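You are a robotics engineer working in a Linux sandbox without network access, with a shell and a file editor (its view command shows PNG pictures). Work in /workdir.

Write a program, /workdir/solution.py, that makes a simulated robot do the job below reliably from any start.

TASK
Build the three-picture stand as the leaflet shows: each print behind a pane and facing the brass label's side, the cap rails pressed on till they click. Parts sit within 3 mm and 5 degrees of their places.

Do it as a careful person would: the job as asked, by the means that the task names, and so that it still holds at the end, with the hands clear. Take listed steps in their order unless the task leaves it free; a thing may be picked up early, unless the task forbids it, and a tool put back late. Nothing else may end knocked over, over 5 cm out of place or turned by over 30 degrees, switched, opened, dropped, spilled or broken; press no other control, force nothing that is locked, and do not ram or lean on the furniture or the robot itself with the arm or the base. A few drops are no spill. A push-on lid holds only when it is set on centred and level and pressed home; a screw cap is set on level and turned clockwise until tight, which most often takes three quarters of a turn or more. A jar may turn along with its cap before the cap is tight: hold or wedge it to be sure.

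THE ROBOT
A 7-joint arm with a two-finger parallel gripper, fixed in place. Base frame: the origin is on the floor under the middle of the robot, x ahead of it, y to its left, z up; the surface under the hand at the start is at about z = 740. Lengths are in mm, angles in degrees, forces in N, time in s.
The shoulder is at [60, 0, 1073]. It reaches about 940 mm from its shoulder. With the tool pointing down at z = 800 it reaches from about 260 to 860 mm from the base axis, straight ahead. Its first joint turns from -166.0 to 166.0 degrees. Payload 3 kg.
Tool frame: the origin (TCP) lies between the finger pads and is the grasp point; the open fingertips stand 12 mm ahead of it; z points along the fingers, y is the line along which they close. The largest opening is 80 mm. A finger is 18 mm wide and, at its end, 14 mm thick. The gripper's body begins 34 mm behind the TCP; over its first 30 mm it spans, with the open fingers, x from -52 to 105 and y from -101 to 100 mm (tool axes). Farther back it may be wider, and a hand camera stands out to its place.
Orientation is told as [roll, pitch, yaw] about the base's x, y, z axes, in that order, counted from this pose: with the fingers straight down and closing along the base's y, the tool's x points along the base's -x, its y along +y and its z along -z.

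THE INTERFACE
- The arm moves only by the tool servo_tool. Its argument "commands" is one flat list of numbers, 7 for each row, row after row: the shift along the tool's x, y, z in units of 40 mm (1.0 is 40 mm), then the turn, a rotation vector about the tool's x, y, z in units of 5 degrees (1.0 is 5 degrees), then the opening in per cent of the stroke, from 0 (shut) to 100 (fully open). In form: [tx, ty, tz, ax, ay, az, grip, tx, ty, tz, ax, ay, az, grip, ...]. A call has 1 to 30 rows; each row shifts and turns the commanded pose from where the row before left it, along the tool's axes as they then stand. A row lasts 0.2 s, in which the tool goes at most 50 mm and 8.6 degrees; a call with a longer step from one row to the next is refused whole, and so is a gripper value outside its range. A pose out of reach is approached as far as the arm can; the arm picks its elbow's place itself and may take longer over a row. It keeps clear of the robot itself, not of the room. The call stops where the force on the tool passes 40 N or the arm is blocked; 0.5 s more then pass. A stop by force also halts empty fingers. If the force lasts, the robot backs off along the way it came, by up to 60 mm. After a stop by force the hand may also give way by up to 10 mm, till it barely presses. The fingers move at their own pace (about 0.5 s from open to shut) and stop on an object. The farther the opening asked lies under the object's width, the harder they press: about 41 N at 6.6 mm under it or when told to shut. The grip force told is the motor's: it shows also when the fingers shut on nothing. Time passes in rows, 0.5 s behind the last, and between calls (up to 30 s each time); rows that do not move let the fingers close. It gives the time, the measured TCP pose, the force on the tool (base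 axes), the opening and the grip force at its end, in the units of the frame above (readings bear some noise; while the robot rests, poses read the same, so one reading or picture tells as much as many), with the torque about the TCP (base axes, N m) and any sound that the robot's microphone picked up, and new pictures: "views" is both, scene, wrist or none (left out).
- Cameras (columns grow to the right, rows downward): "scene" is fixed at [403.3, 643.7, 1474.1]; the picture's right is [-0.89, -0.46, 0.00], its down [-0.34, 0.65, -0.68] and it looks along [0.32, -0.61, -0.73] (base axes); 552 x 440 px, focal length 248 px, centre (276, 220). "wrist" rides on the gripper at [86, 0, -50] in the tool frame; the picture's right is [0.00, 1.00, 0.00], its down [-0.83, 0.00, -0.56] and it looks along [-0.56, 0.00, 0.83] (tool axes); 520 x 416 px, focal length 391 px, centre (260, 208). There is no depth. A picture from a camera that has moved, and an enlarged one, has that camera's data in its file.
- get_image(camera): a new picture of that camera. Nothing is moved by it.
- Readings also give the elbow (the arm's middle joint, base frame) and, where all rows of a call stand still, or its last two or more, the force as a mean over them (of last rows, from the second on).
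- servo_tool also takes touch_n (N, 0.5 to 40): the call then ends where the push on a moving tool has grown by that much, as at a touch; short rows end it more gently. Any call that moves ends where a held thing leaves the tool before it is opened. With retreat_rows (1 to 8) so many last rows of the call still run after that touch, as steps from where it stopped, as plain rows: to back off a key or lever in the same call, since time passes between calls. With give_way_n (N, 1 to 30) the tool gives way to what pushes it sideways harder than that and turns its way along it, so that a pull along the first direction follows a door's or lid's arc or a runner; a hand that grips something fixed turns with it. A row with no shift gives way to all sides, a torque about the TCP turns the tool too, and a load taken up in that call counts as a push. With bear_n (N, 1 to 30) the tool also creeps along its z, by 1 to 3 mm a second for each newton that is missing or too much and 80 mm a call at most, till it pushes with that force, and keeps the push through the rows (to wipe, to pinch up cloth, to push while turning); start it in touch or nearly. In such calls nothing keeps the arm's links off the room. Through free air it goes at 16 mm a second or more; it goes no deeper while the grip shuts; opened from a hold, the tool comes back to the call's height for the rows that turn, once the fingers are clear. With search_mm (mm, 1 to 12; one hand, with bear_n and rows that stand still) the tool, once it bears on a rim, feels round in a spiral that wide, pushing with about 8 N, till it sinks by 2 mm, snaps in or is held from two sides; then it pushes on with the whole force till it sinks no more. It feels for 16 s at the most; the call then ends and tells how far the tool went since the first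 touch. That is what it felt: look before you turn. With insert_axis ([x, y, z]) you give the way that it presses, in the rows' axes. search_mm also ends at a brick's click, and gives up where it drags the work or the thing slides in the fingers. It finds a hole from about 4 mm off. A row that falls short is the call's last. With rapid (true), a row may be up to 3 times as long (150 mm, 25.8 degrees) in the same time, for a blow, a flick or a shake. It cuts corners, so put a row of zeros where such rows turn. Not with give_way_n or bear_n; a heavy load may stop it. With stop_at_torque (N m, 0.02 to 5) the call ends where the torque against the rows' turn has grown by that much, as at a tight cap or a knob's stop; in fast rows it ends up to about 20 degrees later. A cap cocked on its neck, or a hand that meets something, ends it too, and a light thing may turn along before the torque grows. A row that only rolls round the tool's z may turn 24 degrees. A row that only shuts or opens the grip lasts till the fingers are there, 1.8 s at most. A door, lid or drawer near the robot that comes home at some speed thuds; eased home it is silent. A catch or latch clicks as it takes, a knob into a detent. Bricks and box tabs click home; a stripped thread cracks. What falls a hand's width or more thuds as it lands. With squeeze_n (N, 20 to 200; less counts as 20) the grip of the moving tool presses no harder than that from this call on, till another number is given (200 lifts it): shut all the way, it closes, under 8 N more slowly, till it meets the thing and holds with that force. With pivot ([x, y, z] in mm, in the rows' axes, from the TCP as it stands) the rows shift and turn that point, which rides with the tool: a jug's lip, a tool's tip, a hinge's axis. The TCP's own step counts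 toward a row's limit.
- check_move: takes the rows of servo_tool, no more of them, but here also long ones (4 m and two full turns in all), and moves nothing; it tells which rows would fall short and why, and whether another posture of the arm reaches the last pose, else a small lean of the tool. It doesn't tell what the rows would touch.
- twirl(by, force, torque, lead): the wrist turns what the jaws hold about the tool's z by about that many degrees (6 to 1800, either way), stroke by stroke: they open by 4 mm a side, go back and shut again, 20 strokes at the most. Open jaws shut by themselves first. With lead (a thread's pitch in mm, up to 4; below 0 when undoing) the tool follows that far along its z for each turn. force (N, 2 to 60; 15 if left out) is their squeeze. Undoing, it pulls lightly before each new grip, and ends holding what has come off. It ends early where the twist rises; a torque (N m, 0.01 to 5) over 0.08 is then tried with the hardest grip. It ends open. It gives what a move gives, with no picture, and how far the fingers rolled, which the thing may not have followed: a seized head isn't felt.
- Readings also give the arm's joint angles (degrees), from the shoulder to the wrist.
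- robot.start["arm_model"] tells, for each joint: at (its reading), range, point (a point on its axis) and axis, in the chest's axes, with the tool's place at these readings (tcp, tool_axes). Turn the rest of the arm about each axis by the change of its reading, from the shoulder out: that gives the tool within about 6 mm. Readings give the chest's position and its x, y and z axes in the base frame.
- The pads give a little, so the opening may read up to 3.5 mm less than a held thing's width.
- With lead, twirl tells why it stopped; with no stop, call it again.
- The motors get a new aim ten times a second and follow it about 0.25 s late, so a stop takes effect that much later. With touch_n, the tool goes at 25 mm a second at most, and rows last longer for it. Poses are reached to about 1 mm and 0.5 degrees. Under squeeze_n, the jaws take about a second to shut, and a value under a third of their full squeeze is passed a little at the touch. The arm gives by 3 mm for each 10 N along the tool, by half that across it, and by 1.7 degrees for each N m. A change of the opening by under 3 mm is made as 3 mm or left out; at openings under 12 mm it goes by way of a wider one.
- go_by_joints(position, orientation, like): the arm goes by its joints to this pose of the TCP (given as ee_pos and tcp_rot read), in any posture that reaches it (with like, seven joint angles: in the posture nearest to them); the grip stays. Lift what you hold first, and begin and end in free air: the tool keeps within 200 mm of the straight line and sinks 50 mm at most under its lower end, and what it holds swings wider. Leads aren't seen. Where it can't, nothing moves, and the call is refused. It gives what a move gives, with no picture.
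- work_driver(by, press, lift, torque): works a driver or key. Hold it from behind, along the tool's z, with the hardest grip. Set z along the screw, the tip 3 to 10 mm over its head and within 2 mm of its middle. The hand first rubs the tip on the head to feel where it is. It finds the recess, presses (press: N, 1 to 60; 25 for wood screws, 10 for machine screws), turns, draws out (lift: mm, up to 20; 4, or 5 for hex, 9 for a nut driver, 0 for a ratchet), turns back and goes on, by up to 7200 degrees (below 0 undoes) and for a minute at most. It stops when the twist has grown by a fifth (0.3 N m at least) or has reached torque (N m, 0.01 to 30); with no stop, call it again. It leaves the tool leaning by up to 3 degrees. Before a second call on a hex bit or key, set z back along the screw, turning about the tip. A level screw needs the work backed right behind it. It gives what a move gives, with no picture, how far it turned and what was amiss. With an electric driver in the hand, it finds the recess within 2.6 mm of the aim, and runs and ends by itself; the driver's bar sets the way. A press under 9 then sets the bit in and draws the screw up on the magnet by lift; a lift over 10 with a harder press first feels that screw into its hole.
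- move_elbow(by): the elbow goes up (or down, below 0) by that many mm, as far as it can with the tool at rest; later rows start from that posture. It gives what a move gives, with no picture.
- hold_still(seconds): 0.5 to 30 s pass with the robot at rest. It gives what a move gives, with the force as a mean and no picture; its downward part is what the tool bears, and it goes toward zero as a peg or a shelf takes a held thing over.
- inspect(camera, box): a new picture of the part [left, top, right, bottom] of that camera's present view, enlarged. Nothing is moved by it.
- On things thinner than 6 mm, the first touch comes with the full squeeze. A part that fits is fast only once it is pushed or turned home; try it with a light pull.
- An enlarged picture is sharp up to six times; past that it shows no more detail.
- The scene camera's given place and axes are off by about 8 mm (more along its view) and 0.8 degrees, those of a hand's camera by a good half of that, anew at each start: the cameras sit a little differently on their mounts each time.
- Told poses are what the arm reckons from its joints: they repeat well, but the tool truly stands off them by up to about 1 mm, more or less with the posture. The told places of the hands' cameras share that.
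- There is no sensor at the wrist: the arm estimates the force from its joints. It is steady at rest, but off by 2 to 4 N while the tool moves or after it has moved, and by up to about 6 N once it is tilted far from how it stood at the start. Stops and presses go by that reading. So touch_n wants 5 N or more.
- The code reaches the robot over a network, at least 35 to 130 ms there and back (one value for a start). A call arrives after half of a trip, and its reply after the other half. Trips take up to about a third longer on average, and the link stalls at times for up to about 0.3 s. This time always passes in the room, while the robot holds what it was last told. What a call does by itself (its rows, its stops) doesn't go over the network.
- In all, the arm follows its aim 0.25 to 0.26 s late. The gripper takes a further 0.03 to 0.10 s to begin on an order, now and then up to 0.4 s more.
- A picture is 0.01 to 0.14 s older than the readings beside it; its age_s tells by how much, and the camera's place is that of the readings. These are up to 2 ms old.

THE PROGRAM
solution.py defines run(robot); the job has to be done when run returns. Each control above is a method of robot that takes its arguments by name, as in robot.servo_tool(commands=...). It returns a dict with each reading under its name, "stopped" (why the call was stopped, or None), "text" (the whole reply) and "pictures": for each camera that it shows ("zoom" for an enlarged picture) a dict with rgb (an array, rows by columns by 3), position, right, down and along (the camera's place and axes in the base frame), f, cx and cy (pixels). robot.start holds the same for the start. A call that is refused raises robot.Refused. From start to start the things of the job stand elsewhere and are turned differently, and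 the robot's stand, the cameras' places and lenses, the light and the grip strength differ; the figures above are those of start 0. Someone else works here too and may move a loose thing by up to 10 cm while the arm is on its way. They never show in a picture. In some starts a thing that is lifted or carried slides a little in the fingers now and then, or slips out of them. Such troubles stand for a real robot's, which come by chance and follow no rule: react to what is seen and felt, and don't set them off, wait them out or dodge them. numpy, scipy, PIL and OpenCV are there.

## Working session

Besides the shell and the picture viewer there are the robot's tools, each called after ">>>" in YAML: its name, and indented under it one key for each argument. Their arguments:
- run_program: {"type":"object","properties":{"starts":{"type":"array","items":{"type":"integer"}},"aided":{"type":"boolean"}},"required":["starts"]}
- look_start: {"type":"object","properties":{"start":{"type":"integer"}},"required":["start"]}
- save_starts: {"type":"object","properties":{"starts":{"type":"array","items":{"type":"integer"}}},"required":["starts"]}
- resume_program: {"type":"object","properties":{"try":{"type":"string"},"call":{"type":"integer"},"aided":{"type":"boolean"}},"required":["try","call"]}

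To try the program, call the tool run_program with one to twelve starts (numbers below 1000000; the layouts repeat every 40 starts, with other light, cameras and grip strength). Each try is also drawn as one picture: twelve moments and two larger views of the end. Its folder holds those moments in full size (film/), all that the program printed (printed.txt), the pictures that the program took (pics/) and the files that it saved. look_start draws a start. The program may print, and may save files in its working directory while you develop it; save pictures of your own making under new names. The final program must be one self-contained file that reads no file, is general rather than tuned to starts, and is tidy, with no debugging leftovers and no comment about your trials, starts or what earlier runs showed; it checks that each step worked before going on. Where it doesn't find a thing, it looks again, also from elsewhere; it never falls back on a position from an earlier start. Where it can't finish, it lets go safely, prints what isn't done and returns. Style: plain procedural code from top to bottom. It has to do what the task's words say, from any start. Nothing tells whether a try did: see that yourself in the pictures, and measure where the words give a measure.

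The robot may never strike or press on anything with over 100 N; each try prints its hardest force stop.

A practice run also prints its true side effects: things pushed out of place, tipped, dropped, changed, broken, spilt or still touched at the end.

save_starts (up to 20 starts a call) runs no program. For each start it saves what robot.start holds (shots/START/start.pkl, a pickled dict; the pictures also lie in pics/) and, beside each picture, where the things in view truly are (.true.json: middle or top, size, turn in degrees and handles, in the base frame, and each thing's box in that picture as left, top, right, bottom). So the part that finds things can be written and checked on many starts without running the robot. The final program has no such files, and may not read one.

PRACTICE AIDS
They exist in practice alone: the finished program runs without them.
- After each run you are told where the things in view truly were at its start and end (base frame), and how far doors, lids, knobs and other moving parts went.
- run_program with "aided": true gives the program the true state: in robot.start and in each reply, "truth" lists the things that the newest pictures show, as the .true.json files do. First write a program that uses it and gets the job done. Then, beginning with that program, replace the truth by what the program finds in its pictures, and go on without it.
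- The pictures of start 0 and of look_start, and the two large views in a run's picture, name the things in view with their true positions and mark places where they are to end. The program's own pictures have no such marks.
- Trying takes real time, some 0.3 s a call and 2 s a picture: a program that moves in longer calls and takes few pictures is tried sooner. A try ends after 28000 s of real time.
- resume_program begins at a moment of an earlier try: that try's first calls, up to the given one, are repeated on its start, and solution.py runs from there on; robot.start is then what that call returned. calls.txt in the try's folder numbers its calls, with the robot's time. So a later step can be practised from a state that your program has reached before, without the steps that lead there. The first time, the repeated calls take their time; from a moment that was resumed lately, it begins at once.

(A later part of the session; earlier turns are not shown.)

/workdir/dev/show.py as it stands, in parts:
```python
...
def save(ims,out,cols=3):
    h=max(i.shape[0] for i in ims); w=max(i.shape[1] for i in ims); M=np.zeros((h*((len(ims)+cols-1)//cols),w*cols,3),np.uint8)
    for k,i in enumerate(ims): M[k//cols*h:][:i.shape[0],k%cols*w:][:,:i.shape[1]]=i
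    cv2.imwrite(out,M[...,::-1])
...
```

```bash
cd /workdir && cat solution.py | sed -n 1,520p
```

```text
"""Build the three-picture stand: frames, prints, panes, cap rails, pillars.

Places are given in the board's frame, whose origin is on the felt under the middle of the
plinth: u runs along the plinth, v away from the label's side, z up. Poses are 4 x 4 matrices.
"""
from itertools import product
from types import SimpleNamespace

import cv2
import numpy as np
from scipy import ndimage
from scipy.optimize import least_squares
from scipy.spatial.transform import Rotation

inv = np.linalg.inv
state = SimpleNamespace()

# The job board and its parts, in mm.
FELT_Z = 749
SLOTS = (-102, 0, 102)
PRINT_COLOURS = ('red', 'blue', 'yellow')       # slot by slot, as the leaflet shows them
HOLES = (-170, 170)
ROWS = (-165, -55, 55)                          # v of the holders, nearest first
PILLAR_ROWS = (-75, 25)
HOLDER_TOP, HOLDER_SIDE, PLINTH_TOP, SOCKET_FLOOR, SOCKET_DEPTH = 20, 9.5, 30, 16, 14
GROOVE_V, GROOVE_FLOOR = 2.2, 33
POST_TOP, TENON_TOP, SHEET_TOP, CAP_TOP, PILLAR_TOP = 126, 134, 133, 141, 139
LABEL_EDGES = np.array([[[-43, -35.3, 31], [43, -35.3, 31]], [[-43, -18.7, 31], [43, -18.7, 31]],
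                        [[-45.3, -34, 31], [-45.3, -20, 31]], [[45.3, -34, 31], [45.3, -20, 31]]])
# The parts: the u of their holders, the height at which they are held, the width that the shut fingers
# read, the opening round them, the tool's height for carrying them, the steps (u, v) in which their place
# is felt for, and their shape as boxes (middle, size) from the middle of the underside.
FRAME = SimpleNamespace(name='frame', u=265, held_at=90, width=12.7, opening=38, carry=255, nudge=(1.3, 0.8),
                        shape=[((-39.5, 0, 55), (13, 18, 110)), ((39.5, 0, 55), (13, 18, 110))])
PRINT = SimpleNamespace(name='print', u=-265, held_at=70, width=1.5, opening=26, carry=240, nudge=(1.3, 0.7),
                        shape=[((0, 0, 50), (74, 2, 100))])
PANE = SimpleNamespace(name='pane', u=-375, held_at=70, width=1.5, opening=26, carry=240, nudge=(1.3, 0.7),
                       shape=[((0, 0, 50), (74, 2, 100)), ((0, 0, 50), (70.4, 2, 100))])
CAP = SimpleNamespace(name='cap rail', held_at=14, width=17.3, opening=32, carry=185, nudge=(1.1, 1.6),
                      shape=[((0, 0, 7.5), (92, 18, 15))])
PILLAR = SimpleNamespace(name='pillar', u=375, held_at=90.5, width=11.3, opening=28, carry=260, nudge=(1.5, 1.3),
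                         shape=[((0, 0, 58), (12, 1, 82))])
# A pane that has fallen is held by its side edges. Its sides and its top show as mint lines, given from its middle.
FALLEN_PANE = SimpleNamespace(width=73.5, opening=80, carry=230, nudge=(2.0, 1.0))
PANE_RIM = np.vstack([np.linspace((x, 0, -42), (x, 0, 48), 10) for x in (-36.2, 36.2)] +
                     [np.linspace((-33, 0, 49.2), (33, 0, 49.2), 10)])
# What stands fixed on the felt: u, v, half the length and half the width of the plinth and the holders.
FIXTURES = [(0, 0, 186, 44)] + [(u, v, 30, w) for u, w in ((FRAME.u, 18), (PRINT.u, 13), (PANE.u, 13)) for v in ROWS]

# The robot.
FINGERTIP = 12
TRAVEL_Z = 170
LONGEST_STRETCH = 708
TRIES = 4


class Unfinished(Exception):
    """A step can't be done."""


class Missing(Unfinished):
    """A part can't be had from its holder."""


# ---------------------------------------------------------------- poses

def pose(x=0.0, y=0.0, z=0.0, rx=0.0, ry=0.0, rz=0.0):
    T = np.eye(4)
    T[:3, :3] = Rotation.from_euler('xyz', [rx, ry, rz], degrees=True).as_matrix()
    T[:3, 3] = x, y, z
    return T


def at(T, points):
    return np.asarray(points, float) @ T[:3, :3].T + T[:3, 3]


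def yaw_of(T):
    return np.degrees(np.arctan2(T[1, 0], T[0, 0]))


def turn_between(A, B):
    return Rotation.from_matrix(A[:3, :3].T @ B[:3, :3]).as_rotvec(degrees=True)


def hand(u, v, z, turn=0.0, lean=0.0):
    """Tool pointing down. Unturned, it closes along v with its camera toward +u; lean tips it to look ahead."""
    return pose(u, v, z, 0, lean, turn) @ pose(rx=180)


def viewing(u, v, z, distance, turn=0.0, lean=0.0):
    """Tool pose that puts a point in the middle of the wrist picture."""
    return hand(u, v, z, turn, lean) @ pose(0.56 * distance - 86, 0, 50 - 0.83 * distance)


def tool():
    return inv(state.board) @ pose(*state.reply['ee_pos'], *state.reply['tcp_rot']) @ pose(ry=180)


def aimed():
    return inv(state.board) @ state.aim


def stretch(T):
    """Distance from the shoulder to the wrist that a tool pose needs."""
    shoulder = at(inv(state.board @ T), [60, 0, 1073])
    return np.hypot(shoulder[2] + 207, np.hypot(shoulder[0], shoulder[1]) - 88)


# ---------------------------------------------------------------- moving

def send(rows, **options):
    for i in range(0, len(rows), 30):
        commands = [float(x) for row in rows[i:i + 30] for x in (*row, state.grip)]
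        state.reply = state.robot.servo_tool(commands=commands, views='none', **options)
        state.clicked |= any(sound in state.reply['text'] for sound in ('snap', 'click'))
        if state.reply['stopped']:
            return False
    return True


def rest():
    send([np.zeros(6)] * 2)


def go(*goals, step=40.0, **options):
    """Move through the poses in straight lines; tell whether the last one was reached."""
    way = [aimed(), *goals]
    rows = []
    for A, B in zip(way, way[1:]):
        shift, turn = at(inv(A), B[:3, 3]), turn_between(A, B)
        n = int(max(1, np.ceil(np.linalg.norm(shift) / step), np.ceil(np.linalg.norm(turn) / 8)))
        rows += [np.r_[Rotation.from_rotvec(-turn * i / n, degrees=True).apply(shift) / 40, turn / 5] / n
                 for i in range(n)]
    arrived = send(rows, **options)
    aim = way[-1]
    touched = not arrived and 'as much as was asked' in state.reply['stopped']
    if touched and abs(turn_between(tool(), aim)).max() < 3:
        line = way[-1][:3, 3] - way[-2][:3, 3]
        aim = pose(*line * ((tool() - aim)[:3, 3] @ line) / (line @ line)) @ aim
    elif not arrived:
        aim = tool()
    state.aim = state.board @ aim
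    return arrived


def settle(goal):
    """Take out what is left of the servo's error."""
    for _ in range(4):
        miss = (tool() - goal)[:3, 3]
        if abs(turn_between(tool(), goal)).max() > 0.45:
            state.aim = state.board @ tool()
        elif abs(miss[:2]).max() > 0.55 or abs(miss[2]) > 1.2:
            state.aim = state.board @ pose(*0.7 * miss) @ goal
        else:
            break
        go(goal)


def feel_down(goal, force=7):
    """Go down to a pose or to a touch; give the height that is left above it."""
    go(goal, step=4, touch_n=force)
    return tool()[2, 3] - goal[2, 3]


def travel(goal, height=TRAVEL_Z):
    """Rise to a height that clears everything, cross over and come down to the pose."""
    here = aimed()
    if np.hypot(*(goal - here)[:2, 3]) < 10 and abs(turn_between(here, goal)).max() < 10:
        return go(goal)
    way = [pose(z=max(0, height - T[2, 3])) @ T for T in (here, goal)]
    if stretch(way[0]) > LONGEST_STRETCH - 10 and here[2, 3] < height - 40:
        inward = inv(state.board)[:2, 3] - here[:2, 3]
        way[:1] = pose(z=40) @ here, pose(*25 * inward / np.linalg.norm(inward)) @ way[0]
    return go(*way, goal)


def raise_elbow():
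    """The elbow drifts sideways over many moves, which takes the joints toward their ends."""
    state.reply = state.robot.move_elbow(by=300)


def grip(opening):
    state.grip = opening / 0.8
    rest()
    return state.reply['gripper_width']


def holding():
    return state.grip == 0 and state.reply['gripper_width'] > 0.6


# ---------------------------------------------------------------- pictures

def look(around=None):
    """A wrist picture with the camera's pose; enlarged to the points `around` if they are given."""
    rest()
    camera = tool() @ state.mount
    if around is None:
        return dict(state.robot.get_image(camera='wrist')['pictures']['wrist'], pose=camera)
    whole = dict(state.robot.start['pictures']['wrist'], pose=camera)
    full = np.array(whole['rgb'].shape[1::-1])
    seen = pixels(whole, around).reshape(-1, 2)
    low, high = seen.min(0) - 25, seen.max(0) + 25
    size = full * np.clip(((high - low) / full).max(), 1 / 6, 1)
    low = np.clip((low + high - size) / 2, 0, full - size)
    box = [int(round(x)) for x in (*low, *(low + size))]
    return dict(state.robot.inspect(camera='wrist', box=box)['pictures']['zoom'], pose=camera)


def pixels(pic, points):
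    p = at(inv(pic['pose']), points)
    return p[..., :2] / np.maximum(p[..., 2:], 1e-3) * pic['f'] + [pic['cx'] - 0.5, pic['cy'] - 0.5]


def rays(pic, spots):
    q = (np.asarray(spots, float) - [pic['cx'] - 0.5, pic['cy'] - 0.5]) / pic['f']
    return np.concatenate([q, np.ones_like(q[..., :1])], -1) @ pic['pose'][:3, :3].T


def logs(pic):
    return np.log(np.asarray(pic['rgb'], np.float32) + 8)


def sample(image, spots):
    spots = np.asarray(spots, np.float32)
    return cv2.remap(image, spots[..., 0], spots[..., 1], cv2.INTER_LINEAR,
                     borderMode=cv2.BORDER_CONSTANT, borderValue=[np.nan] * 4)


def plan(pic, image, T, xs, ys):
    """The image as it lies on the x-y plane of the pose T."""
    x, y = np.meshgrid(xs, ys)
    return sample(image, pixels(pic, at(T, np.stack([x, y, 0 * x], -1))))


def peak(scores):
    return np.unravel_index(np.argmax(scores), scores.shape)


def edges_seen(pic, T, boxes, outline=False):
    """The edges of the boxes at pose T that the camera sees, or only those on their outline."""
    eye = at(inv(T), pic['pose'][:3, 3])
    edges = []
    for middle, size in boxes:
        half = np.diag(size) / 2
        for i, j, k in ((0, 1, 2), (1, 2, 0), (2, 0, 1)):
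            for a, b in ((-1, -1), (-1, 1), (1, -1), (1, 1)):
                faces = int(a * (eye - middle)[i] > half[i, i]) + int(b * (eye - middle)[j] > half[j, j])
                if size[k] > 12 and (faces == 1 or faces == 2 and not outline):
                    edges.append([middle + a * half[i] + b * half[j] + c * half[k] for c in (-0.9, 0.9)])
    return np.array(edges)


def match_edges(pic, T, edges, reach, above=-1.0):
    """Shift and turn a part by up to reach = (x, y, yaw) till its edges lie on edges of the picture.

    Gives its pose and how well the edges show, from 0 to 1. Points under the height `above` are hidden.
    """
    along = np.linspace(0, 1, 14)[:, None, None]
    points = (edges[:, 0] + along * (edges[:, 1] - edges[:, 0])).reshape(-1, 3)
    run = np.tile(np.diff(pixels(pic, at(T, edges)), axis=1)[:, 0], (len(along), 1))
    shown = at(T, points)[:, 2] > above
    points, run = points[shown], run[shown] / np.linalg.norm(run[shown], axis=1, keepdims=True)
    per_mm = pic['f'] / np.linalg.norm(T[:3, 3] - pic['pose'][:3, 3])
    image, reach = logs(pic), np.array(reach, float)
    for step in (1.5, 0.5, 0.15):
        blur = max(1.0, 0.6 * step * per_mm)
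        gx, gy = (ndimage.gaussian_filter(image, (blur, blur, 0), order=o) * 2.5 * blur
                  for o in ((0, 1, 0), (1, 0, 0)))
        xs, ys, yaws = (step * np.arange(-n, n + 1) for n in np.round(reach / step))
        shifts = np.array([(x, y, 0) for x in xs for y in ys])
        best = []
        for yaw in yaws:
            spots = pixels(pic, at(T, at(pose(rz=yaw), points) + shifts[:, None]))
            x, y = sample(gx, spots), sample(gy, spots)
            across = np.linalg.norm(x * run[:, 1:] - y * run[:, :1], axis=2)
            contrast = np.nan_to_num(across - np.linalg.norm(x * run[:, :1] + y * run[:, 1:], axis=2))
            scores = (contrast / (abs(contrast) + 0.3)).mean(1)
            best.append((scores.max(), yaw, *shifts[scores.argmax()]))
        score, yaw, x, y, _ = max(best)
        T, reach = T @ pose(x, y, rz=yaw), np.minimum(reach, 1.2 * step)
    return T, score


# ---------------------------------------------------------------- the board and the plinth

def find_board():
    """Rough pose of the board in the base frame, from its blue felt in the scene picture."""
    pic = state.robot.get_image(camera='scene')['pictures']['scene']
    pic['pose'] = pose(*pic['position'])
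    pic['pose'][:3, :3] = Rotation.from_matrix(np.array([pic['right'], pic['down'], pic['along']]).T).as_matrix()
    colour = logs(pic)
    blue = np.clip(colour[..., 2] - colour[..., 0], -0.4, 0.15)
    grid = np.arange(-1300, 1300, 5.0)

    def best_at(yaw):
        view = np.nan_to_num(plan(pic, blue, pose(z=FELT_Z, rz=yaw), grid, grid), nan=-0.15)
        long, short = cv2.blur(view, (165, 5)), cv2.blur(view, (5, 59))
        sides = [np.roll(long, 28 * k, 0) - np.roll(long, 34 * k, 0) for k in (-1, 1)]
        sides += [np.roll(short, 81 * k, 1) - np.roll(short, 87 * k, 1) for k in (-1, 1)]
        scores = (np.mean(sides, 0) + np.min(sides, 0)) / 2 + 0.3 * np.minimum(cv2.blur(view, (165, 59)), 0)
        i, j = peak(scores)
        return scores[i, j], yaw, grid[j], grid[i]

    rough = max(best_at(yaw) for yaw in range(0, 180, 3))[1]
    _, yaw, x, y = max(best_at(yaw) for yaw in rough + np.arange(-2, 2.1, 0.5))
    return pose(rz=yaw) @ pose(x, y, FELT_Z, rz=0 if y > 0 else 180) @ pose(y=55)


def brassy(pic):
    colour = logs(pic)
    return colour[..., 1] - 0.7 * colour[..., 2]


def find_label(pic, reach):
    """The plinth's pose by its brass label, and how much the label stands out."""
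    image = brassy(pic)
    us, vs = np.arange(-52.0 - reach, 53 + reach), np.arange(-15.0 - reach, 16 + reach)
    best = []
    for yaw in range(-4, 5):
        view = plan(pic, image, pose(0, -27, 31, rz=yaw), us, vs)
        view = np.nan_to_num(view, nan=np.median(image))
        label, both = (cv2.boxFilter(view, -1, size, normalize=False) for size in ((89, 15), (101, 27)))
        scores = (label / (89 * 15) - (both - label) / (101 * 27 - 89 * 15))[15:-15, 52:-52]
        i, j = peak(scores)
        best.append((scores[i, j], yaw, us[52 + j], vs[15 + i]))
    score, yaw, u, v = max(best)
    return pose(0, -27, rz=yaw) @ pose(u, v + 27), score


def trace_edge(image, a, b, bright, reach):
    """Two pixels on the straight edge near the line a-b whose bright side faces the pixel `bright`."""
    normal = np.array([a[1] - b[1], b[0] - a[0]]) / np.linalg.norm(b - a)
    normal *= np.sign((bright - a) @ normal)
    along = np.linspace(0, 1, int(np.clip(np.linalg.norm(b - a), 6, 60)))
    across = np.arange(-reach - 3, reach + 3.01, 0.25)
    strip = sample(image, a + along[:, None, None] * (b - a) + across[:, None] * normal)
    inside = np.isfinite(strip).all(1)
    if inside.sum() < 5:
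        return None
    along = along[inside]
    rise = 4 * ndimage.gaussian_filter1d(strip[inside], 3.0, axis=1, order=1, mode='nearest')
    w = np.linspace(-0.5, 0.5, len(along))
    rows, columns = np.arange(len(along))[:, None], np.arange(12, len(across) - 12)
    tilts = np.arange(-reach, reach + 0.01, 0.5)

    def slanted(middles, tilt):
        return np.clip(np.rint(middles + 4 * tilt * w[:, None]).astype(int), 0, len(across) - 1)

    scores = np.array([rise[rows, slanted(columns, tilt)].mean(0) for tilt in tilts])
    i, j = peak(scores)
    if scores[i, j] < 0.05:
        return None
    near = slanted(columns[j] + np.arange(-6, 7), tilts[i])
    crest = np.maximum(rise[rows, near] - 0.5 * rise[rows, near].max(1, keepdims=True), 0) + 1e-9
    offsets = (crest * across[near]).sum(1) / crest.sum(1)
    weights = strength = np.minimum(crest.max(1), np.median(crest.max(1)))
    for _ in range(4):
        line = np.polyfit(w, offsets, 1, w=weights)
        weights = strength / (1 + ((offsets - np.polyval(line, w)) / 0.4) ** 2)
    ends = np.array([[-0.35], [0.35]])
    return a + np.interp(ends, w, along) * (b - a) + np.polyval(line, ends) * normal


def find_hole(pic, T):
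    """The pixel in the middle of the pillar hole near the pose T."""
    grid = np.arange(-12, 12.01, 0.25)
    view = plan(pic, logs(pic).mean(2), T, grid, grid)
    if not np.isfinite(view).all():
        return None
    radius = np.hypot(*np.meshgrid(grid[20:-20], grid[20:-20]))
    rim, bore = (radius > 5) & (radius < 6.5), (radius > 2.5) & (radius < 4)
    scores = cv2.filter2D(view, -1, np.float32(rim / rim.sum() - bore / bore.sum()))[28:-28, 28:-28]
    if scores.max() < 0.4:
        return None
    i, j = ndimage.center_of_mass(np.maximum(scores - 0.9 * scores.max(), 0))
    return pixels(pic, at(T, [j / 4 - 5, i / 4 - 5, 0]))


def plinth_marks(pic, T, reach):
    """The label's edges and the pillar holes, each with the pixels where the picture shows it."""
    image, middle = brassy(pic), pixels(pic, at(T, [0, -27, 31]))
    edges = [(edge, trace_edge(image, *pixels(pic, at(T, edge)), middle, reach)) for edge in LABEL_EDGES]
    holes = [([u, 0, PLINTH_TOP], find_hole(pic, T @ pose(u, 0, PLINTH_TOP))) for u in HOLES]
    return [[(mark, seen) for mark, seen in marks if seen is not None] for marks in (edges, holes)]


def mark_misses(pic, T, marks):
    """By how many mm the marks of a plinth at the pose T miss their pixels."""
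    eye, misses = pic['pose'][:3, 3], [np.zeros(0)]
    for edge, seen in marks[0]:
        a, b = at(T, edge) - eye
        normal = np.cross(a, b) / np.linalg.norm(np.cross(a, b))
        misses.append(rays(pic, seen) @ normal * ((a + b) / 2 @ pic['pose'][:3, 2]))
    for hole, seen in marks[1]:
        ray, offset = rays(pic, seen), at(T, hole) - eye
        misses.append((ray * offset[2] / ray[2] - offset)[:2])
    return np.concatenate(misses)


def measure_plinth():
    """Find the plinth; views from several sides give both its pose and the wrist camera's true mount."""
    for u, distance in ((0, 380), (0, 300), (-80, 400), (80, 400)):
        travel(viewing(u, 0, 31, distance, -90))
        T, score = find_label(look(), 60)
        if score < 0.15:
            state.board = find_board()
            continue
        state.board = state.board @ T
        pics = []
        for view in ((0, 0, 31, 380, -90), (0, -15, 31, 230, -150), (0, -15, 31, 230, -90, -15),
                     (0, -15, 31, 230, 35), (90, -10, 31, 230), (0, -15, 31, 300), (-90, -10, 31, 230),
                     (0, -15, 31, 230, 0, -25)):
            travel(viewing(*view))
            pics.append(look())
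        marks = [plinth_marks(pic, find_label(pic, 25)[0], 4) for pic in pics]

        def fitted(x):
            return [dict(pic, pose=pic['pose'] @ pose(*x[:6])) for pic in pics], pose(*x[6:9], rz=x[9])

        def misses(x):
            moved, plinth = fitted(x)
            return np.concatenate([x[:3] / 30, x[3:6] / 3] + [mark_misses(p, plinth, m) for p, m in zip(moved, marks)])

        fit = least_squares(misses, np.zeros(10), loss='soft_l1', f_scale=0.3)
        moved, plinth = fitted(fit.x)
        marks = [plinth_marks(pic, plinth, 2.5) for pic in moved]
        fit = least_squares(misses, fit.x, loss='soft_l1', f_scale=0.3)
        if len(fit.fun) > 50 and np.percentile(abs(fit.fun), 80) < 0.6:
            state.mount = state.mount @ pose(*fit.x[:6])
            state.board = state.board @ fitted(fit.x)[1]
            return
    raise Unfinished('the plinth was not found')


# ---------------------------------------------------------------- finding the parts

def area(T, x, y):
    """Points all over the rectangle that reaches x and y to either side of the pose T."""
    return at(T, [(a, b, 0) for a in np.linspace(-x, x, 13) for b in np.linspace(-y, y, 21)])


def overlap(points, T, x, y):
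    return (abs(at(inv(T), points)[:, :2]) < (x, y)).all(1).any()


def blocked(points, caps):
    """Whether any of the points lies on the plinth, a holder or one of the cap rails."""
    return (any(overlap(points, pose(u, v), x, y) for u, v, x, y in FIXTURES) or
            any(overlap(points, T, 46, 9) for T in caps))


def off_felt(pic):
    """From 0 where the picture shows the board's felt to 1 where it shows something else."""
    colour = ndimage.gaussian_filter(logs(pic), (0.7, 0.7, 0))
    tones = np.dstack([colour[..., 2] - colour[..., 0], colour[..., 1]])
    board = plan(pic, tones, np.eye(4), np.arange(-420, 420, 3.0), np.arange(-210, 100, 3.0)).reshape(-1, 2)
    board = board[np.isfinite(board[:, 0])]
    blue, light = np.median(board[board[:, 0] >= np.median(board[:, 0])], 0)
    return np.clip(np.maximum((blue - tones[..., 0] - 0.3) / 0.2, (tones[..., 1] - light - 0.9) / 0.3), 0, 1)


def spot_caps(pic):
    """Rough poses of the cap rails that lie on the felt in the picture, the plainest first."""
    image, grid = np.float32(off_felt(pic)), np.arange(-440, 440, 2.0)
    x, y = np.meshgrid(grid, grid)
    found = []
    for yaw in range(0, 180, 5):
        T = pose(z=10, rz=yaw)
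        view = plan(pic, image, T, grid, grid)
        solid, bare = np.nan_to_num(view, nan=0), 1 - np.nan_to_num(view, nan=1)
        thirds = [np.roll(cv2.blur(solid, (15, 7)), 14 * k, 1) for k in (-1, 0, 1)]
        sides = [np.roll(cv2.blur(bare, (43, 3)), 11 * k, 0) for k in (-1, 1)]
        ends = [np.roll(cv2.blur(bare, (3, 7)), 29 * k, 1) for k in (-1, 1)]
        scores = np.min(thirds, 0) * (np.sum(sides, 0) + 0.5 * np.sum(ends, 0)) / 3
        u, v, _ = np.moveaxis(at(T, np.stack([x, y, 0 * x], -1)), -1, 0)
        scores *= (abs(u) < 400) & (v > -215) & (v < 105)
        tops = (scores > 0.55) & (scores == ndimage.maximum_filter(scores, 15))
        found += [(score, yaw, *place) for score, *place in zip(scores[tops], u[tops], v[tops])]
    caps = []
    for _, yaw, u, v in sorted(found, reverse=True):
        if not blocked([[u, v, 0]], []) and all(np.hypot(u - T[0, 3], v - T[1, 3]) > 30 for T in caps):
            caps.append(pose(u, v, rz=(yaw + 135) % 180 - 135))
    return caps


def match_cap(pic, T, reach):
    return match_edges(pic, T, edges_seen(pic, T, CAP.shape, outline=True), (reach, 6, 6))


def find_caps(near):
    """Poses of the cap rails in the first view that shows any, those nearest to u = near first."""
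    raise_elbow()
    views = [(u, -145, 15, 330) for u in sorted((-130, 0, 130), key=lambda u: abs(u - near))]
    for view in views + [(u, -100, 15, 380, -90) for u in (0, -220, 220)]:
        travel(viewing(*view))
        pic = look()
        caps = [T for T, score in (match_cap(pic, T, 8) for T in spot_caps(pic)) if score > 0.47]
        if caps:
            return sorted(caps, key=lambda T: abs(T[0, 3] - near))
    raise Unfinished('no cap rail was found')


def find_in_holder(part, v):
    """The u of the part that stands in a holder, and the picture that shows it."""
    raise_elbow()
    u = part.u
    for view in ((250, -90, 10), (290, -70, 15), (290, -110, 20)):
        travel(viewing(u, v, 60, *view))
        pic = look([[u + x, v, z] for x in (-70, 70) for z in (HOLDER_TOP, 115)])
        edges = edges_seen(pic, pose(u, v), part.shape)
        T, score = match_edges(pic, pose(u, v), edges, (6 if part is PILLAR else 30, 4.5, 1.5), HOLDER_TOP + 2)
        if score > 0.3:
            return T[0, 3], pic
    raise Missing(f'no {part.name} was found in its holder')


def flower_colour(pic, u, v):
    """The colour of the flower on the print that stands at u, v."""
```

```bash
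cd /workdir && sed -n 520,970p solution.py
```

```text
    """The colour of the flower on the print that stands at u, v."""
    face = plan(pic, logs(pic), pose(u, v - 1, rx=90), np.arange(-34.0, 35), np.arange(30.0, 97)).reshape(-1, 3)
    face = face[np.isfinite(face[:, 0])]
    light = face.sum(1)
    red, green, blue = (face - np.median(face[light >= np.percentile(light, 60)], 0)).T
    shares = dict(red=np.mean(red - green > 0.5),
                  blue=np.mean((blue - red > 0.4) & (blue >= green)),
                  yellow=np.mean((red - blue > 0.6) & (abs(red - green) < 0.45) & (red > green)))
    colour = max(shares, key=shares.get)
    return colour if shares[colour] > 0.04 else None


def mint_lines(pic):
    """How plainly each pixel lies on a thin mint line, from 0 to 1."""
    colour = ndimage.gaussian_filter(logs(pic), (0.7, 0.7, 0))
    tone, green = colour @ [-0.65, 1, -0.1], colour[..., 1] - colour[..., 0]
    lines = np.clip((tone - ndimage.grey_opening(tone, 7) - 0.035) / 0.09, 0, 1)
    return np.float32(lines * np.clip((green - np.percentile(green, 90) + 0.25) / 0.15, 0, 1))


def fit_pane(pics):
    """The pose of a lying or leaning pane's foot, and how well its rim shows in the pictures, from 0 to 1.

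    Random poses whose rim meets a mint pixel are sifted and scattered, ever more finely.
    """
    random, images, count = np.random.default_rng(0), [mint_lines(pic) for pic in pics], 30000
    plainest = np.argsort(-images[0], axis=None)[random.integers(1500, size=count)]
    lines = rays(pics[0], np.transpose(np.unravel_index(plainest, images[0].shape)[::-1]))
    eye = pics[0]['pose'][:3, 3]
    turns = Rotation.from_euler('xyz', random.normal((90, 0, 0), (25, 8, 500), (count, 3)), degrees=True)
    places = eye + lines * (random.uniform(0, 50, (count, 1)) - eye[2]) / lines[:, 2:]
    places -= turns.apply(random.choice(PANE_RIM, count))
    for spread in np.geomspace(6, 0.15, 24):
        rims = places[:, None] + PANE_RIM @ turns.inv().as_matrix()
        blur = max(0.8, 0.8 * spread)
        seen = [sample(np.minimum(ndimage.gaussian_filter(image, blur) * blur / 0.8, 1), pixels(pic, rims))
                for pic, image in zip(pics, images)]
        sides = np.nan_to_num(seen).reshape(len(pics), -1, 3, 10).mean(3)
        scores = np.sqrt(sides).mean((0, 2)) ** 2 * (abs(rims[..., 1:] - (-80, 25)) < (280, 42)).all((1, 2))
        best = np.repeat(np.argsort(-scores)[:300], 30)
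        steps = random.normal(0, spread, (len(best), 6)) * np.tile(np.linspace(0, 1, 30), 300)[:, None]
        places, turns = places[best] + steps[:, :3], turns[best] * Rotation.from_rotvec(steps[:, 3:], degrees=True)
    T = pose(*places[0], *turns[0].as_euler('xyz', degrees=True))
    return T @ pose(rz=180 * (T[2, 1] > 0)) @ pose(0, 0.8, -50), scores.max()


def view_pane(u, v, z, distance):
    pics = []
    for turn in (-90, -140, -40):
        travel(viewing(u, v, z, distance, turn))
        pics.append(look())
    return fit_pane(pics)


def find_fallen_pane():
    """The pose of a fallen pane's foot; its y points away from the face that is up."""
    for u, v in ((-300, -50), (-120, -100), (-320, -170), (-220, 50), (80, -100)):
        raise_elbow()
        T, score = view_pane(u, v, 15, 350)
        if score > 0.2:
            T, score = view_pane(*at(T, [0, 0, 50]), 250)
            if score > 0.5:
                return T
    raise Unfinished('the fallen pane was not found')


# ---------------------------------------------------------------- handling

def take(part, G):
    """Come along the fingers to the pose G, grip and lift a little; tell whether the part is held."""
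    before = G @ pose(z=-45)
    state.grip = part.opening / 0.8
    if not travel(before):
        return False
    settle(before)
    if go(G, step=5, touch_n=8) or part is FALLEN_PANE and (tool() - G)[2, 3] < 2:
        settle(aimed())
        if abs(grip(0) - part.width) < 1.2 and go(pose(z=25) @ G, step=10) and holding():
            return True
    grip(part.opening)
    go(before)
    return False


def lower(part, G, start):
    """Lower the held part from `start` above the pose G; give the height above G at which it stops."""
    above = pose(z=start) @ G
    go(pose(z=(above - aimed())[2, 3]) @ aimed(), above, step=20)
    settle(above)
    return feel_down(pose(z=-3) @ G, 13 if part is FALLEN_PANE else 7) - 3


def press_home():
    """Press the held part down; tell whether it clicked."""
    go(pose(z=-20) @ aimed(), step=2, touch_n=30)
    return state.clicked


def seat(part, G, depth, across):
    """Carry the held part to the pose G, where it is `depth` inside its place; tell whether it went in.

    If need be the place is felt for, by up to three steps along it and `across` steps to either side.
    """
    if not (travel(pose(z=depth + 45) @ G, part.carry) and holding()):
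        return False
    inside, must_click = np.clip(depth / 2, 4, 25), part is CAP and depth > 0
    state.clicked = False
    left = lower(part, G, depth + 45)
    if left < inside and (not must_click or press_home()):
        return holding()
    # A part that has slid in the fingers stops early too; the height of the rim tells by how much.
    rim = max(depth, left, lower(part, pose(y=np.copysign(5, G[1, 3])) @ G, max(left, depth) + 20))
    steps = [(i, j) for i, j in product(range(-3, 4), range(-across, across + 1)) if np.hypot(i / 3, j / across) < 1.15]
    for nudge in sorted(np.multiply(steps, part.nudge), key=np.linalg.norm):
        if not holding():
            break
        if lower(part, pose(*nudge) @ G, rim + 4) < rim - depth + inside and (not must_click or press_home()):
            return holding()
    return False


def let_go(part):
    """Open and draw back. A pillar's collar can hang on a pad, so the fingers leave a pillar sideways."""
    grip(part.opening)
    if part is PILLAR:
        go(pose(np.copysign(22, aimed()[0, 3])) @ aimed(), step=8)
    go(aimed() @ pose(z=-45))


def move_part(part, source, target, depth):
    """Take a part at one pose and seat it at another; tell whether it is there, still in the fingers.

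    A part that doesn't go in is put back, to be taken afresh.
    """
    if not take(part, source):
        return False
    if seat(part, target, depth, 2):
        return True
    if holding():
        if not seat(part, source, 0 if part is CAP else SOCKET_DEPTH, 5) and holding():
            raise Unfinished(f'the {part.name} goes neither into its place nor back')
        let_go(part)
    return False


def check_height(part, u, top):
    """Feel with shut fingertips that a part stands in its place; on a sheet they only come near."""
    G = hand(u, 0, top + FINGERTIP, yaw_of(aimed()))
    travel(pose(z=35) @ G)
    grip(0)
    if holding():
        raise Unfinished(f'the {part.name} stayed in the fingers')
    press = -2 if part in (PRINT, PANE) else 5.5
    left = feel_down(pose(z=-press) @ G, 12)
    go(pose(z=25) @ G)
    if abs(left - max(press, 0)) > 3:
        raise Unfinished(f'the {part.name} does not stand in its place')


# ---------------------------------------------------------------- the steps

def stand_frame(v, slot):
    """The frame is held across its left post, so that its weight can't turn it in the fingers."""
    for _ in range(TRIES):
        u, _ = find_in_holder(FRAME, v)
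        source, target = hand(u - 39.5, v, FRAME.held_at, -90), hand(slot - 39.5, 0, FRAME.held_at + SOCKET_FLOOR, -90)
        if move_part(FRAME, source, target, SOCKET_DEPTH):
            let_go(FRAME)
            return check_height(FRAME, slot + 39.5, TENON_TOP)
    raise Unfinished('the frame could not be brought into its slot')


def leaning_grip(sheet, u, v):
    """Shift, height and lean of a grip that reaches a far sheet with the gripper's body clear.

    It is deep enough and as near the sheet's middle as can be, so that the sheet hangs straight.
    """
    grips = []
    for shift, lean in product((0, 9, 18, 27), range(10, 56 if sheet is PANE else 31, 5)):
        sin, cos = np.sin(np.radians(lean)), np.cos(np.radians(lean))
        z = max(sheet.held_at + 1, 100 - (31 - (37 - shift) * sin) / cos, HOLDER_TOP + 5.5 + 105 * sin - 34 * cos)
        if z < 93:
            grips.append((max(stretch(hand(u + shift, v, z, 0, lean)), LONGEST_STRETCH), max(z, 84), shift, z, lean))
    return min(grips)[2:]


def bring_nearer(sheet, u, v):
    """Move a sheet that only a leaning hand reaches to the nearest holder of its column."""
    shift, z, lean = leaning_grip(sheet, u, v)
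    source, target = hand(u + shift, v, z, 0, lean), hand(sheet.u + shift, ROWS[0], z, 0, lean)
    if not take(sheet, source):
        return False
    go(pose(0, -10, 170 - z) @ source)
    if not (holding() and go(pose(z=170 - z) @ target) and seat(sheet, target, HOLDER_TOP, 5)):
        if holding():
            raise Unfinished(f'the {sheet.name} does not go into the near holder')
        return False
    # A sheet that has swung round in the fingers stands on a corner, and needs room to fall back on its edge.
    if tool()[2, 3] > z + 12:
        go(pose(-1.3 * shift, 0, 2) @ aimed(), step=6, touch_n=10)
    let_go(sheet)
    return True


def slide_in_sheet(sheet, v, slot=None):
    """A print goes down its colour's rear groove; a pane is let go in the front groove just over the print."""
    for _ in range(TRIES + 1):
        u, pic = find_in_holder(sheet, v)
        if sheet is PRINT:
            colour = flower_colour(pic, u, v)
            if colour is None:
                continue
            slot = SLOTS[PRINT_COLOURS.index(colour)]
        if stretch(hand(u, v, 130)) > LONGEST_STRETCH - 3:
            v = ROWS[0] if bring_nearer(sheet, u, v) else v
            continue
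        target = (hand(slot, GROOVE_V, GROOVE_FLOOR + sheet.held_at) if sheet is PRINT else
                  hand(slot, -GROOVE_V, SHEET_TOP + FINGERTIP + 6))
        if move_part(sheet, hand(u, v, sheet.held_at), target, POST_TOP + sheet.held_at - target[2, 3]):
            let_go(sheet)
            return check_height(sheet, slot, SHEET_TOP)
    raise Missing(f'the {sheet.name} could not be brought from its holder into its groove')


def room_for(G, opening, floor):
    """Whether the gripper at the pose G is in reach, above the floor and clear of the holders and the stand."""
    points = np.vstack([area(G @ pose(0, side * (opening / 2 + 8), FINGERTIP), 9, 8) for side in (-1, 1)] +
                       [area(G @ pose(z=-31), 34, 102), area(G @ pose(27, 0, -31), 81, 31)])
    height = points[:, 2]
    return not (height.min() < floor or blocked(points[height < HOLDER_TOP + 1], []) or
                overlap(points[height < PLINTH_TOP + 1], np.eye(4), 186, 44) or
                overlap(points[height < CAP_TOP + 10], np.eye(4), 155, 17) or
                G[2, 2] > -0.85 or abs(yaw_of(G)) > 140 or stretch(pose(z=30) @ G) > LONGEST_STRETCH)


def edge_grip(T):
    """A grip on the side edges of the fallen pane at the pose T, or None if there is no room for one.

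    It tells how far from its foot the pane is held, how the hand leans toward its top, the side (1 if the
    hand's camera is toward the foot, else -1), the tool's pose from that foot, and whether it is firm and high.
    """
    floor = min(0, at(T @ pose(z=50), PANE_RIM)[:, 2].min() - 1) - 1.5
    grips = []
    for length, bite, side, lean in product(range(8, 95, 2), (6, 3, 0), (1, -1), range(-20, 41, 10)):
        held = hand(0, 0, length, -90 * side, (90 - lean) * side) @ pose(z=bite + 1 - FINGERTIP)
        if room_for(T @ held, FALLEN_PANE.opening, floor):
            good = 70 < length < 90 and bite > 3 and lean > -20
            cost = abs(length - 80) / 8 + abs(lean - 30 * good) / 10 - 2 * bite - side - 5 * good
            grips.append(SimpleNamespace(cost=cost, length=length, lean=lean, side=side, held=held, good=good))
    return min(grips, key=lambda way: way.cost, default=None)


def push_pane(T):
    """Push a fallen pane that can't be gripped up onto what it rests on, by the lowest edge within reach."""
    middle = at(T, [0, 0, 50])
    edges = sorted(at(T, [(-37, 0, 50), (37, 0, 50), (0, 0, 0), (0, 0, 100)]), key=lambda edge: edge[2])
    for edge, turn in product(edges, (0, 180)):
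        line = pose(*edge[:2], rz=np.degrees(np.arctan2(*(middle - edge)[1::-1])))
        start, end = (hand(*at(line, [x, 0, FINGERTIP]), yaw_of(line) + turn) for x in (-16, 13))
        if room_for(start, 0, -1) and room_for(end, 0, -1):
            state.grip = 0
            travel(pose(z=35) @ start)
            if feel_down(pose(z=-12) @ start) < 15:
                go(pose(*(end - start)[:3, 3]) @ aimed(), step=4, touch_n=15)
            return go(pose(z=45) @ aimed())
    raise Unfinished('the fingers find no room beside the fallen pane')


def stand_up_pane(way):
    """Turn the held pane upright and stand it in the near holder; tell whether it went in.

    The hand tips as far as it can. For the rest, the pane turns in the fingers with its foot against the holder.
    """
    foot, tilt = pose(PANE.u, ROWS[0] + HOLDER_SIDE + 1, HOLDER_TOP / 2), way.lean - 52
    arc = [at(foot @ pose(rx=tilt * part), [0, 0, way.length]) for part in np.linspace(1, 0, 8)]
    swing = [pose(*point - arc[0]) @ foot @ pose(rx=tilt) @ way.held for point in arc]
    travel(pose(0, 6, 30) @ swing[0], FALLEN_PANE.carry)
    go(pose(y=6) @ swing[0], *swing, step=4, touch_n=20)
    go(pose(y=20) @ aimed(), step=10)
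    # Off the holder, the pads spring back a little.
    held = inv(foot @ pose(y=-3.3, rx=-3)) @ swing[-1]
    return holding() and seat(FALLEN_PANE, pose(PANE.u, ROWS[0]) @ held, HOLDER_TOP, 5)


def recover_pane():
    """Bring a fallen pane back into the near holder. After a poor grip it is laid across two holders first."""
    unturned = hand(-250, -130, FALLEN_PANE.carry)
    for _ in range(2 * TRIES):
        T = find_fallen_pane()
        way = edge_grip(T)
        if way is None:
            push_pane(T)
            continue
        taken = take(FALLEN_PANE, T @ way.held)
        travel(unturned, FALLEN_PANE.carry)
        if taken and way.good:
            if stand_up_pane(way):
                let_go(FALLEN_PANE)
                return travel(unturned)
            if holding():
                raise Unfinished('the fallen pane does not go into the near holder')
        elif holding():
            middle = pose((PRINT.u + PANE.u) / 2, ROWS[0], HOLDER_TOP + 3, -90, 0, 90 * way.side)
            G = middle @ pose(z=-50) @ way.held
            travel(pose(z=25) @ G)
            feel_down(G)
            let_go(FALLEN_PANE)
        travel(unturned)
    raise Unfinished('the fallen pane could not be picked up')


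def slide_in_panes():
    """A pane that has fallen is fetched after the others, when the holders are empty."""
    waiting = list(zip(ROWS, SLOTS))
    for _ in range(len(SLOTS) + TRIES):
        v, slot = waiting.pop(0)
        if v is None:
            recover_pane()
            v = ROWS[0]
        try:
            slide_in_sheet(PANE, v, slot)
        except Missing:
            waiting.append((None, slot))
        if not waiting:
            return
    raise Unfinished('the panes could not be brought into their grooves')


def cap_grip(T):
    return hand(T[0, 3], T[1, 3], CAP.held_at, (yaw_of(T) + 135) % 180 - 135)


def hand_fits(G, caps):
    """Whether the gripper at the pose G stays clear of the frames, and its fingers of all that lies around."""
    body = np.vstack([area(G, 33, 102), area(G @ pose(27), 80, 30)])
    return not (overlap(body, np.eye(4), 155, 14) or blocked(area(G, 11, CAP.opening / 2 + 16), caps))


def pushes(T, goal):
    """Ways to push a cap rail toward a goal, the best first: where the fingertips start and where they end."""
    du, dv, _ = goal - T[:3, 3]
    for turn, along in product((0, 15, -15, 30, -30), (0, 20, -20, 35, -35)):
        line = pose(*at(T, [along, 0, 0]), rz=np.degrees(np.arctan2(dv, du)) + turn)
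        for start in at(line, [[-back, 0, 0] for back in range(0, 120, 2)]):
            if not overlap(area(pose(*start), 18, 13), T, 46, 9):
                yield start, at(line, [30, 0, 0])
                break
    # Where the fingers don't fit behind it, it is slid along to the plinth's end.
    for side in np.copysign(1, T[0, 3]) * np.array([1, -1]):
        u, v, _ = at(T, [-66 * side, 0, 0])
        yield [u, min(v, -56), 0], [120 * side, min(v, -56), 0]


def push_clear(T, caps):
    """Push a cap rail that the hand can't take toward a free spot of the felt, with shut fingertips."""
    def room(spot):
        return min([110] + [np.linalg.norm(spot - C[:3, 3]) for C in caps]) - 0.3 * np.linalg.norm(spot - T[:3, 3])

    state.grip = 0
    for tips in pushes(T, max(([u, -165, 0] for u in range(-140, 141, 20)), key=room)):
        start, end = (hand(u, v, 4.5, -90, 12) @ pose(z=-FINGERTIP) for u, v, _ in tips)
        if not blocked(area(pose(*tips[0]), 16, 11), [T, *caps]) and travel(pose(z=35) @ start):
            settle(pose(z=35) @ start)
            down = feel_down(start) < 4
            if down:
                go(end, step=5, touch_n=12)
            go(pose(z=35) @ aimed())
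            if down:
                return
    raise Unfinished('the fingers find no room beside the cap rail')


def close_frame(slot):
    for _ in range(2 * TRIES):
        T, *others = find_caps(1.25 * slot)
        if not hand_fits(cap_grip(T), others):
            push_clear(T, others)
            continue
        state.grip = CAP.opening / 0.8
        travel(pose(z=45) @ cap_grip(T))
        near, score = match_cap(look(), T, 15)
        if score < 0.42 or np.linalg.norm((near - T)[:2, 3]) > 8:
            continue
        if move_part(CAP, cap_grip(near), hand(slot, 0, POST_TOP + CAP.held_at), TENON_TOP - POST_TOP):
            let_go(CAP)
            return check_height(CAP, slot, CAP_TOP)
    raise Unfinished('the cap rail could not be brought onto its frame')


def right_pillar(hole):
    """A pillar can stay leaning in its hole; the fingers centre its knob from two sides to stand it up."""
    G = hand(hole, 0, PILLAR_TOP - 4, -33)
    state.grip = 42 / 0.8
    travel(pose(z=30) @ G)
    settle(pose(z=30) @ G)
    if feel_down(G) < 3:
        for turn in (-33, 33, -33):
            go(hand(hole, 0, PILLAR_TOP - 4, turn))
            grip(17)
            grip(PILLAR.opening)
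    go(pose(z=30) @ aimed())


def stand_pillar(v, hole):
    """The pillar is let go with its pin part way in, so that the gripper's body stays above the cap rails."""
    depth = 8.5
    for _ in range(TRIES):
        u, _ = find_in_holder(PILLAR, v)
        if move_part(PILLAR, hand(u, v, PILLAR.held_at), hand(hole, 0, PLINTH_TOP - depth + PILLAR.held_at), depth):
            let_go(PILLAR)
            check_height(PILLAR, hole, PILLAR_TOP)
            return right_pillar(hole)
    raise Unfinished('the pillar could not be brought into its hole')


def withdraw():
    """Put down what is still in the fingers and lift the hand clear."""
    if holding():
        travel(hand(0, -150, 255, yaw_of(aimed())), 255)
        feel_down(hand(0, -150, FINGERTIP + 2, yaw_of(aimed())))
        grip(min(state.reply['gripper_width'] + 20, 80))
    travel(hand(0, -150, 255, -45))


def run(robot):
    state.robot, state.reply, state.grip, state.clicked = robot, robot.start, 100, False
    state.board, state.mount = np.eye(4), pose(86, 0, -50, -34.15, 0, 90)
    state.aim = tool()
    to_do = ['frames', 'prints', 'panes', 'cap rails', 'pillars']
    try:
        state.board = find_board()
        measure_plinth()
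        for v, slot in zip(ROWS, SLOTS[::-1]):
            stand_frame(v, slot)
        to_do.remove('frames')
        for v in ROWS:
            slide_in_sheet(PRINT, v)
        to_do.remove('prints')
        slide_in_panes()
        to_do.remove('panes')
        for slot in SLOTS:
            close_frame(slot)
        to_do.remove('cap rails')
        for v, hole in zip(PILLAR_ROWS, HOLES):
            stand_pillar(v, hole)
        print('The stand is built.')
    except (Unfinished, robot.Refused) as trouble:
        print(f'Stopped: {trouble}. Not done: {", ".join(to_do)}.')
    withdraw()
```

```bash
cd /workdir && python3 -c "
from PIL import Image
import json
ims=[Image.open(f'runs/102_start221/pics/{n}_zoom.png') for n in ('110','132','135','138')]
print([i.size for i in ims])
w,h=ims[0].size
W=Image.new('RGB',(2*w,2*h))
for k,i in enumerate(ims): W.paste(i,((k%2)*w,(k//2)*h))
W.save('/tmp/m221.png')
print(open('runs/102_start221/pics/132_zoom.json').read())
"; ls; ls dev; cat build.sh
```

```text
[(520, 416), (520, 416), (520, 416), (520, 416)]
{"position": [-4.1, 417.7, 989.5], "right": [-0.707, 0.7072, 0.0025], "down": [0.5081, 0.5056, 0.6973], "along": [0.4918, 0.4942, -0.7168], "f": 664.6, "cx": 268.5, "cy": 188.5, "age_s": 0.094}
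__pycache__
build.sh
dev
final.py
good_v2.py
good_v3.py
good_v4.py
good_v5.py
lay.py
lay2.py
pics
runs
shots
solution.py
src
src_v1
src_v4
src_v5
start0
base.py
board.py
cal.py
cal122.py
cal125.py
cal84.py
calx.py
caps.py
chk.py
core.py
cyc.py
drop.py
e1.py
e2.py
e3.py
e4.py
e5.py
fallen.py
foot.py
foot2.py
fp.py
grips.py
grips2.py
hooks.py
inj.py
mint.py
mkcal.py
mkres.py
mktab.py
mont.py
nud.py
off.py
planview.py
put.py
rec.py
remeas.py
res.py
show.py
tab.py
truth.py
vis.py
x.py
y.py
z.py
#!/bin/sh
cd /workdir
cat src/a_base.py src/b_find.py src/c_job.py > final.py
if [ "$1" = final ]; then cp final.py solution.py; else cat final.py dev/hooks.py "$@" > solution.py; fi
python3 -m py_compile solution.py && wc -l final.py
```

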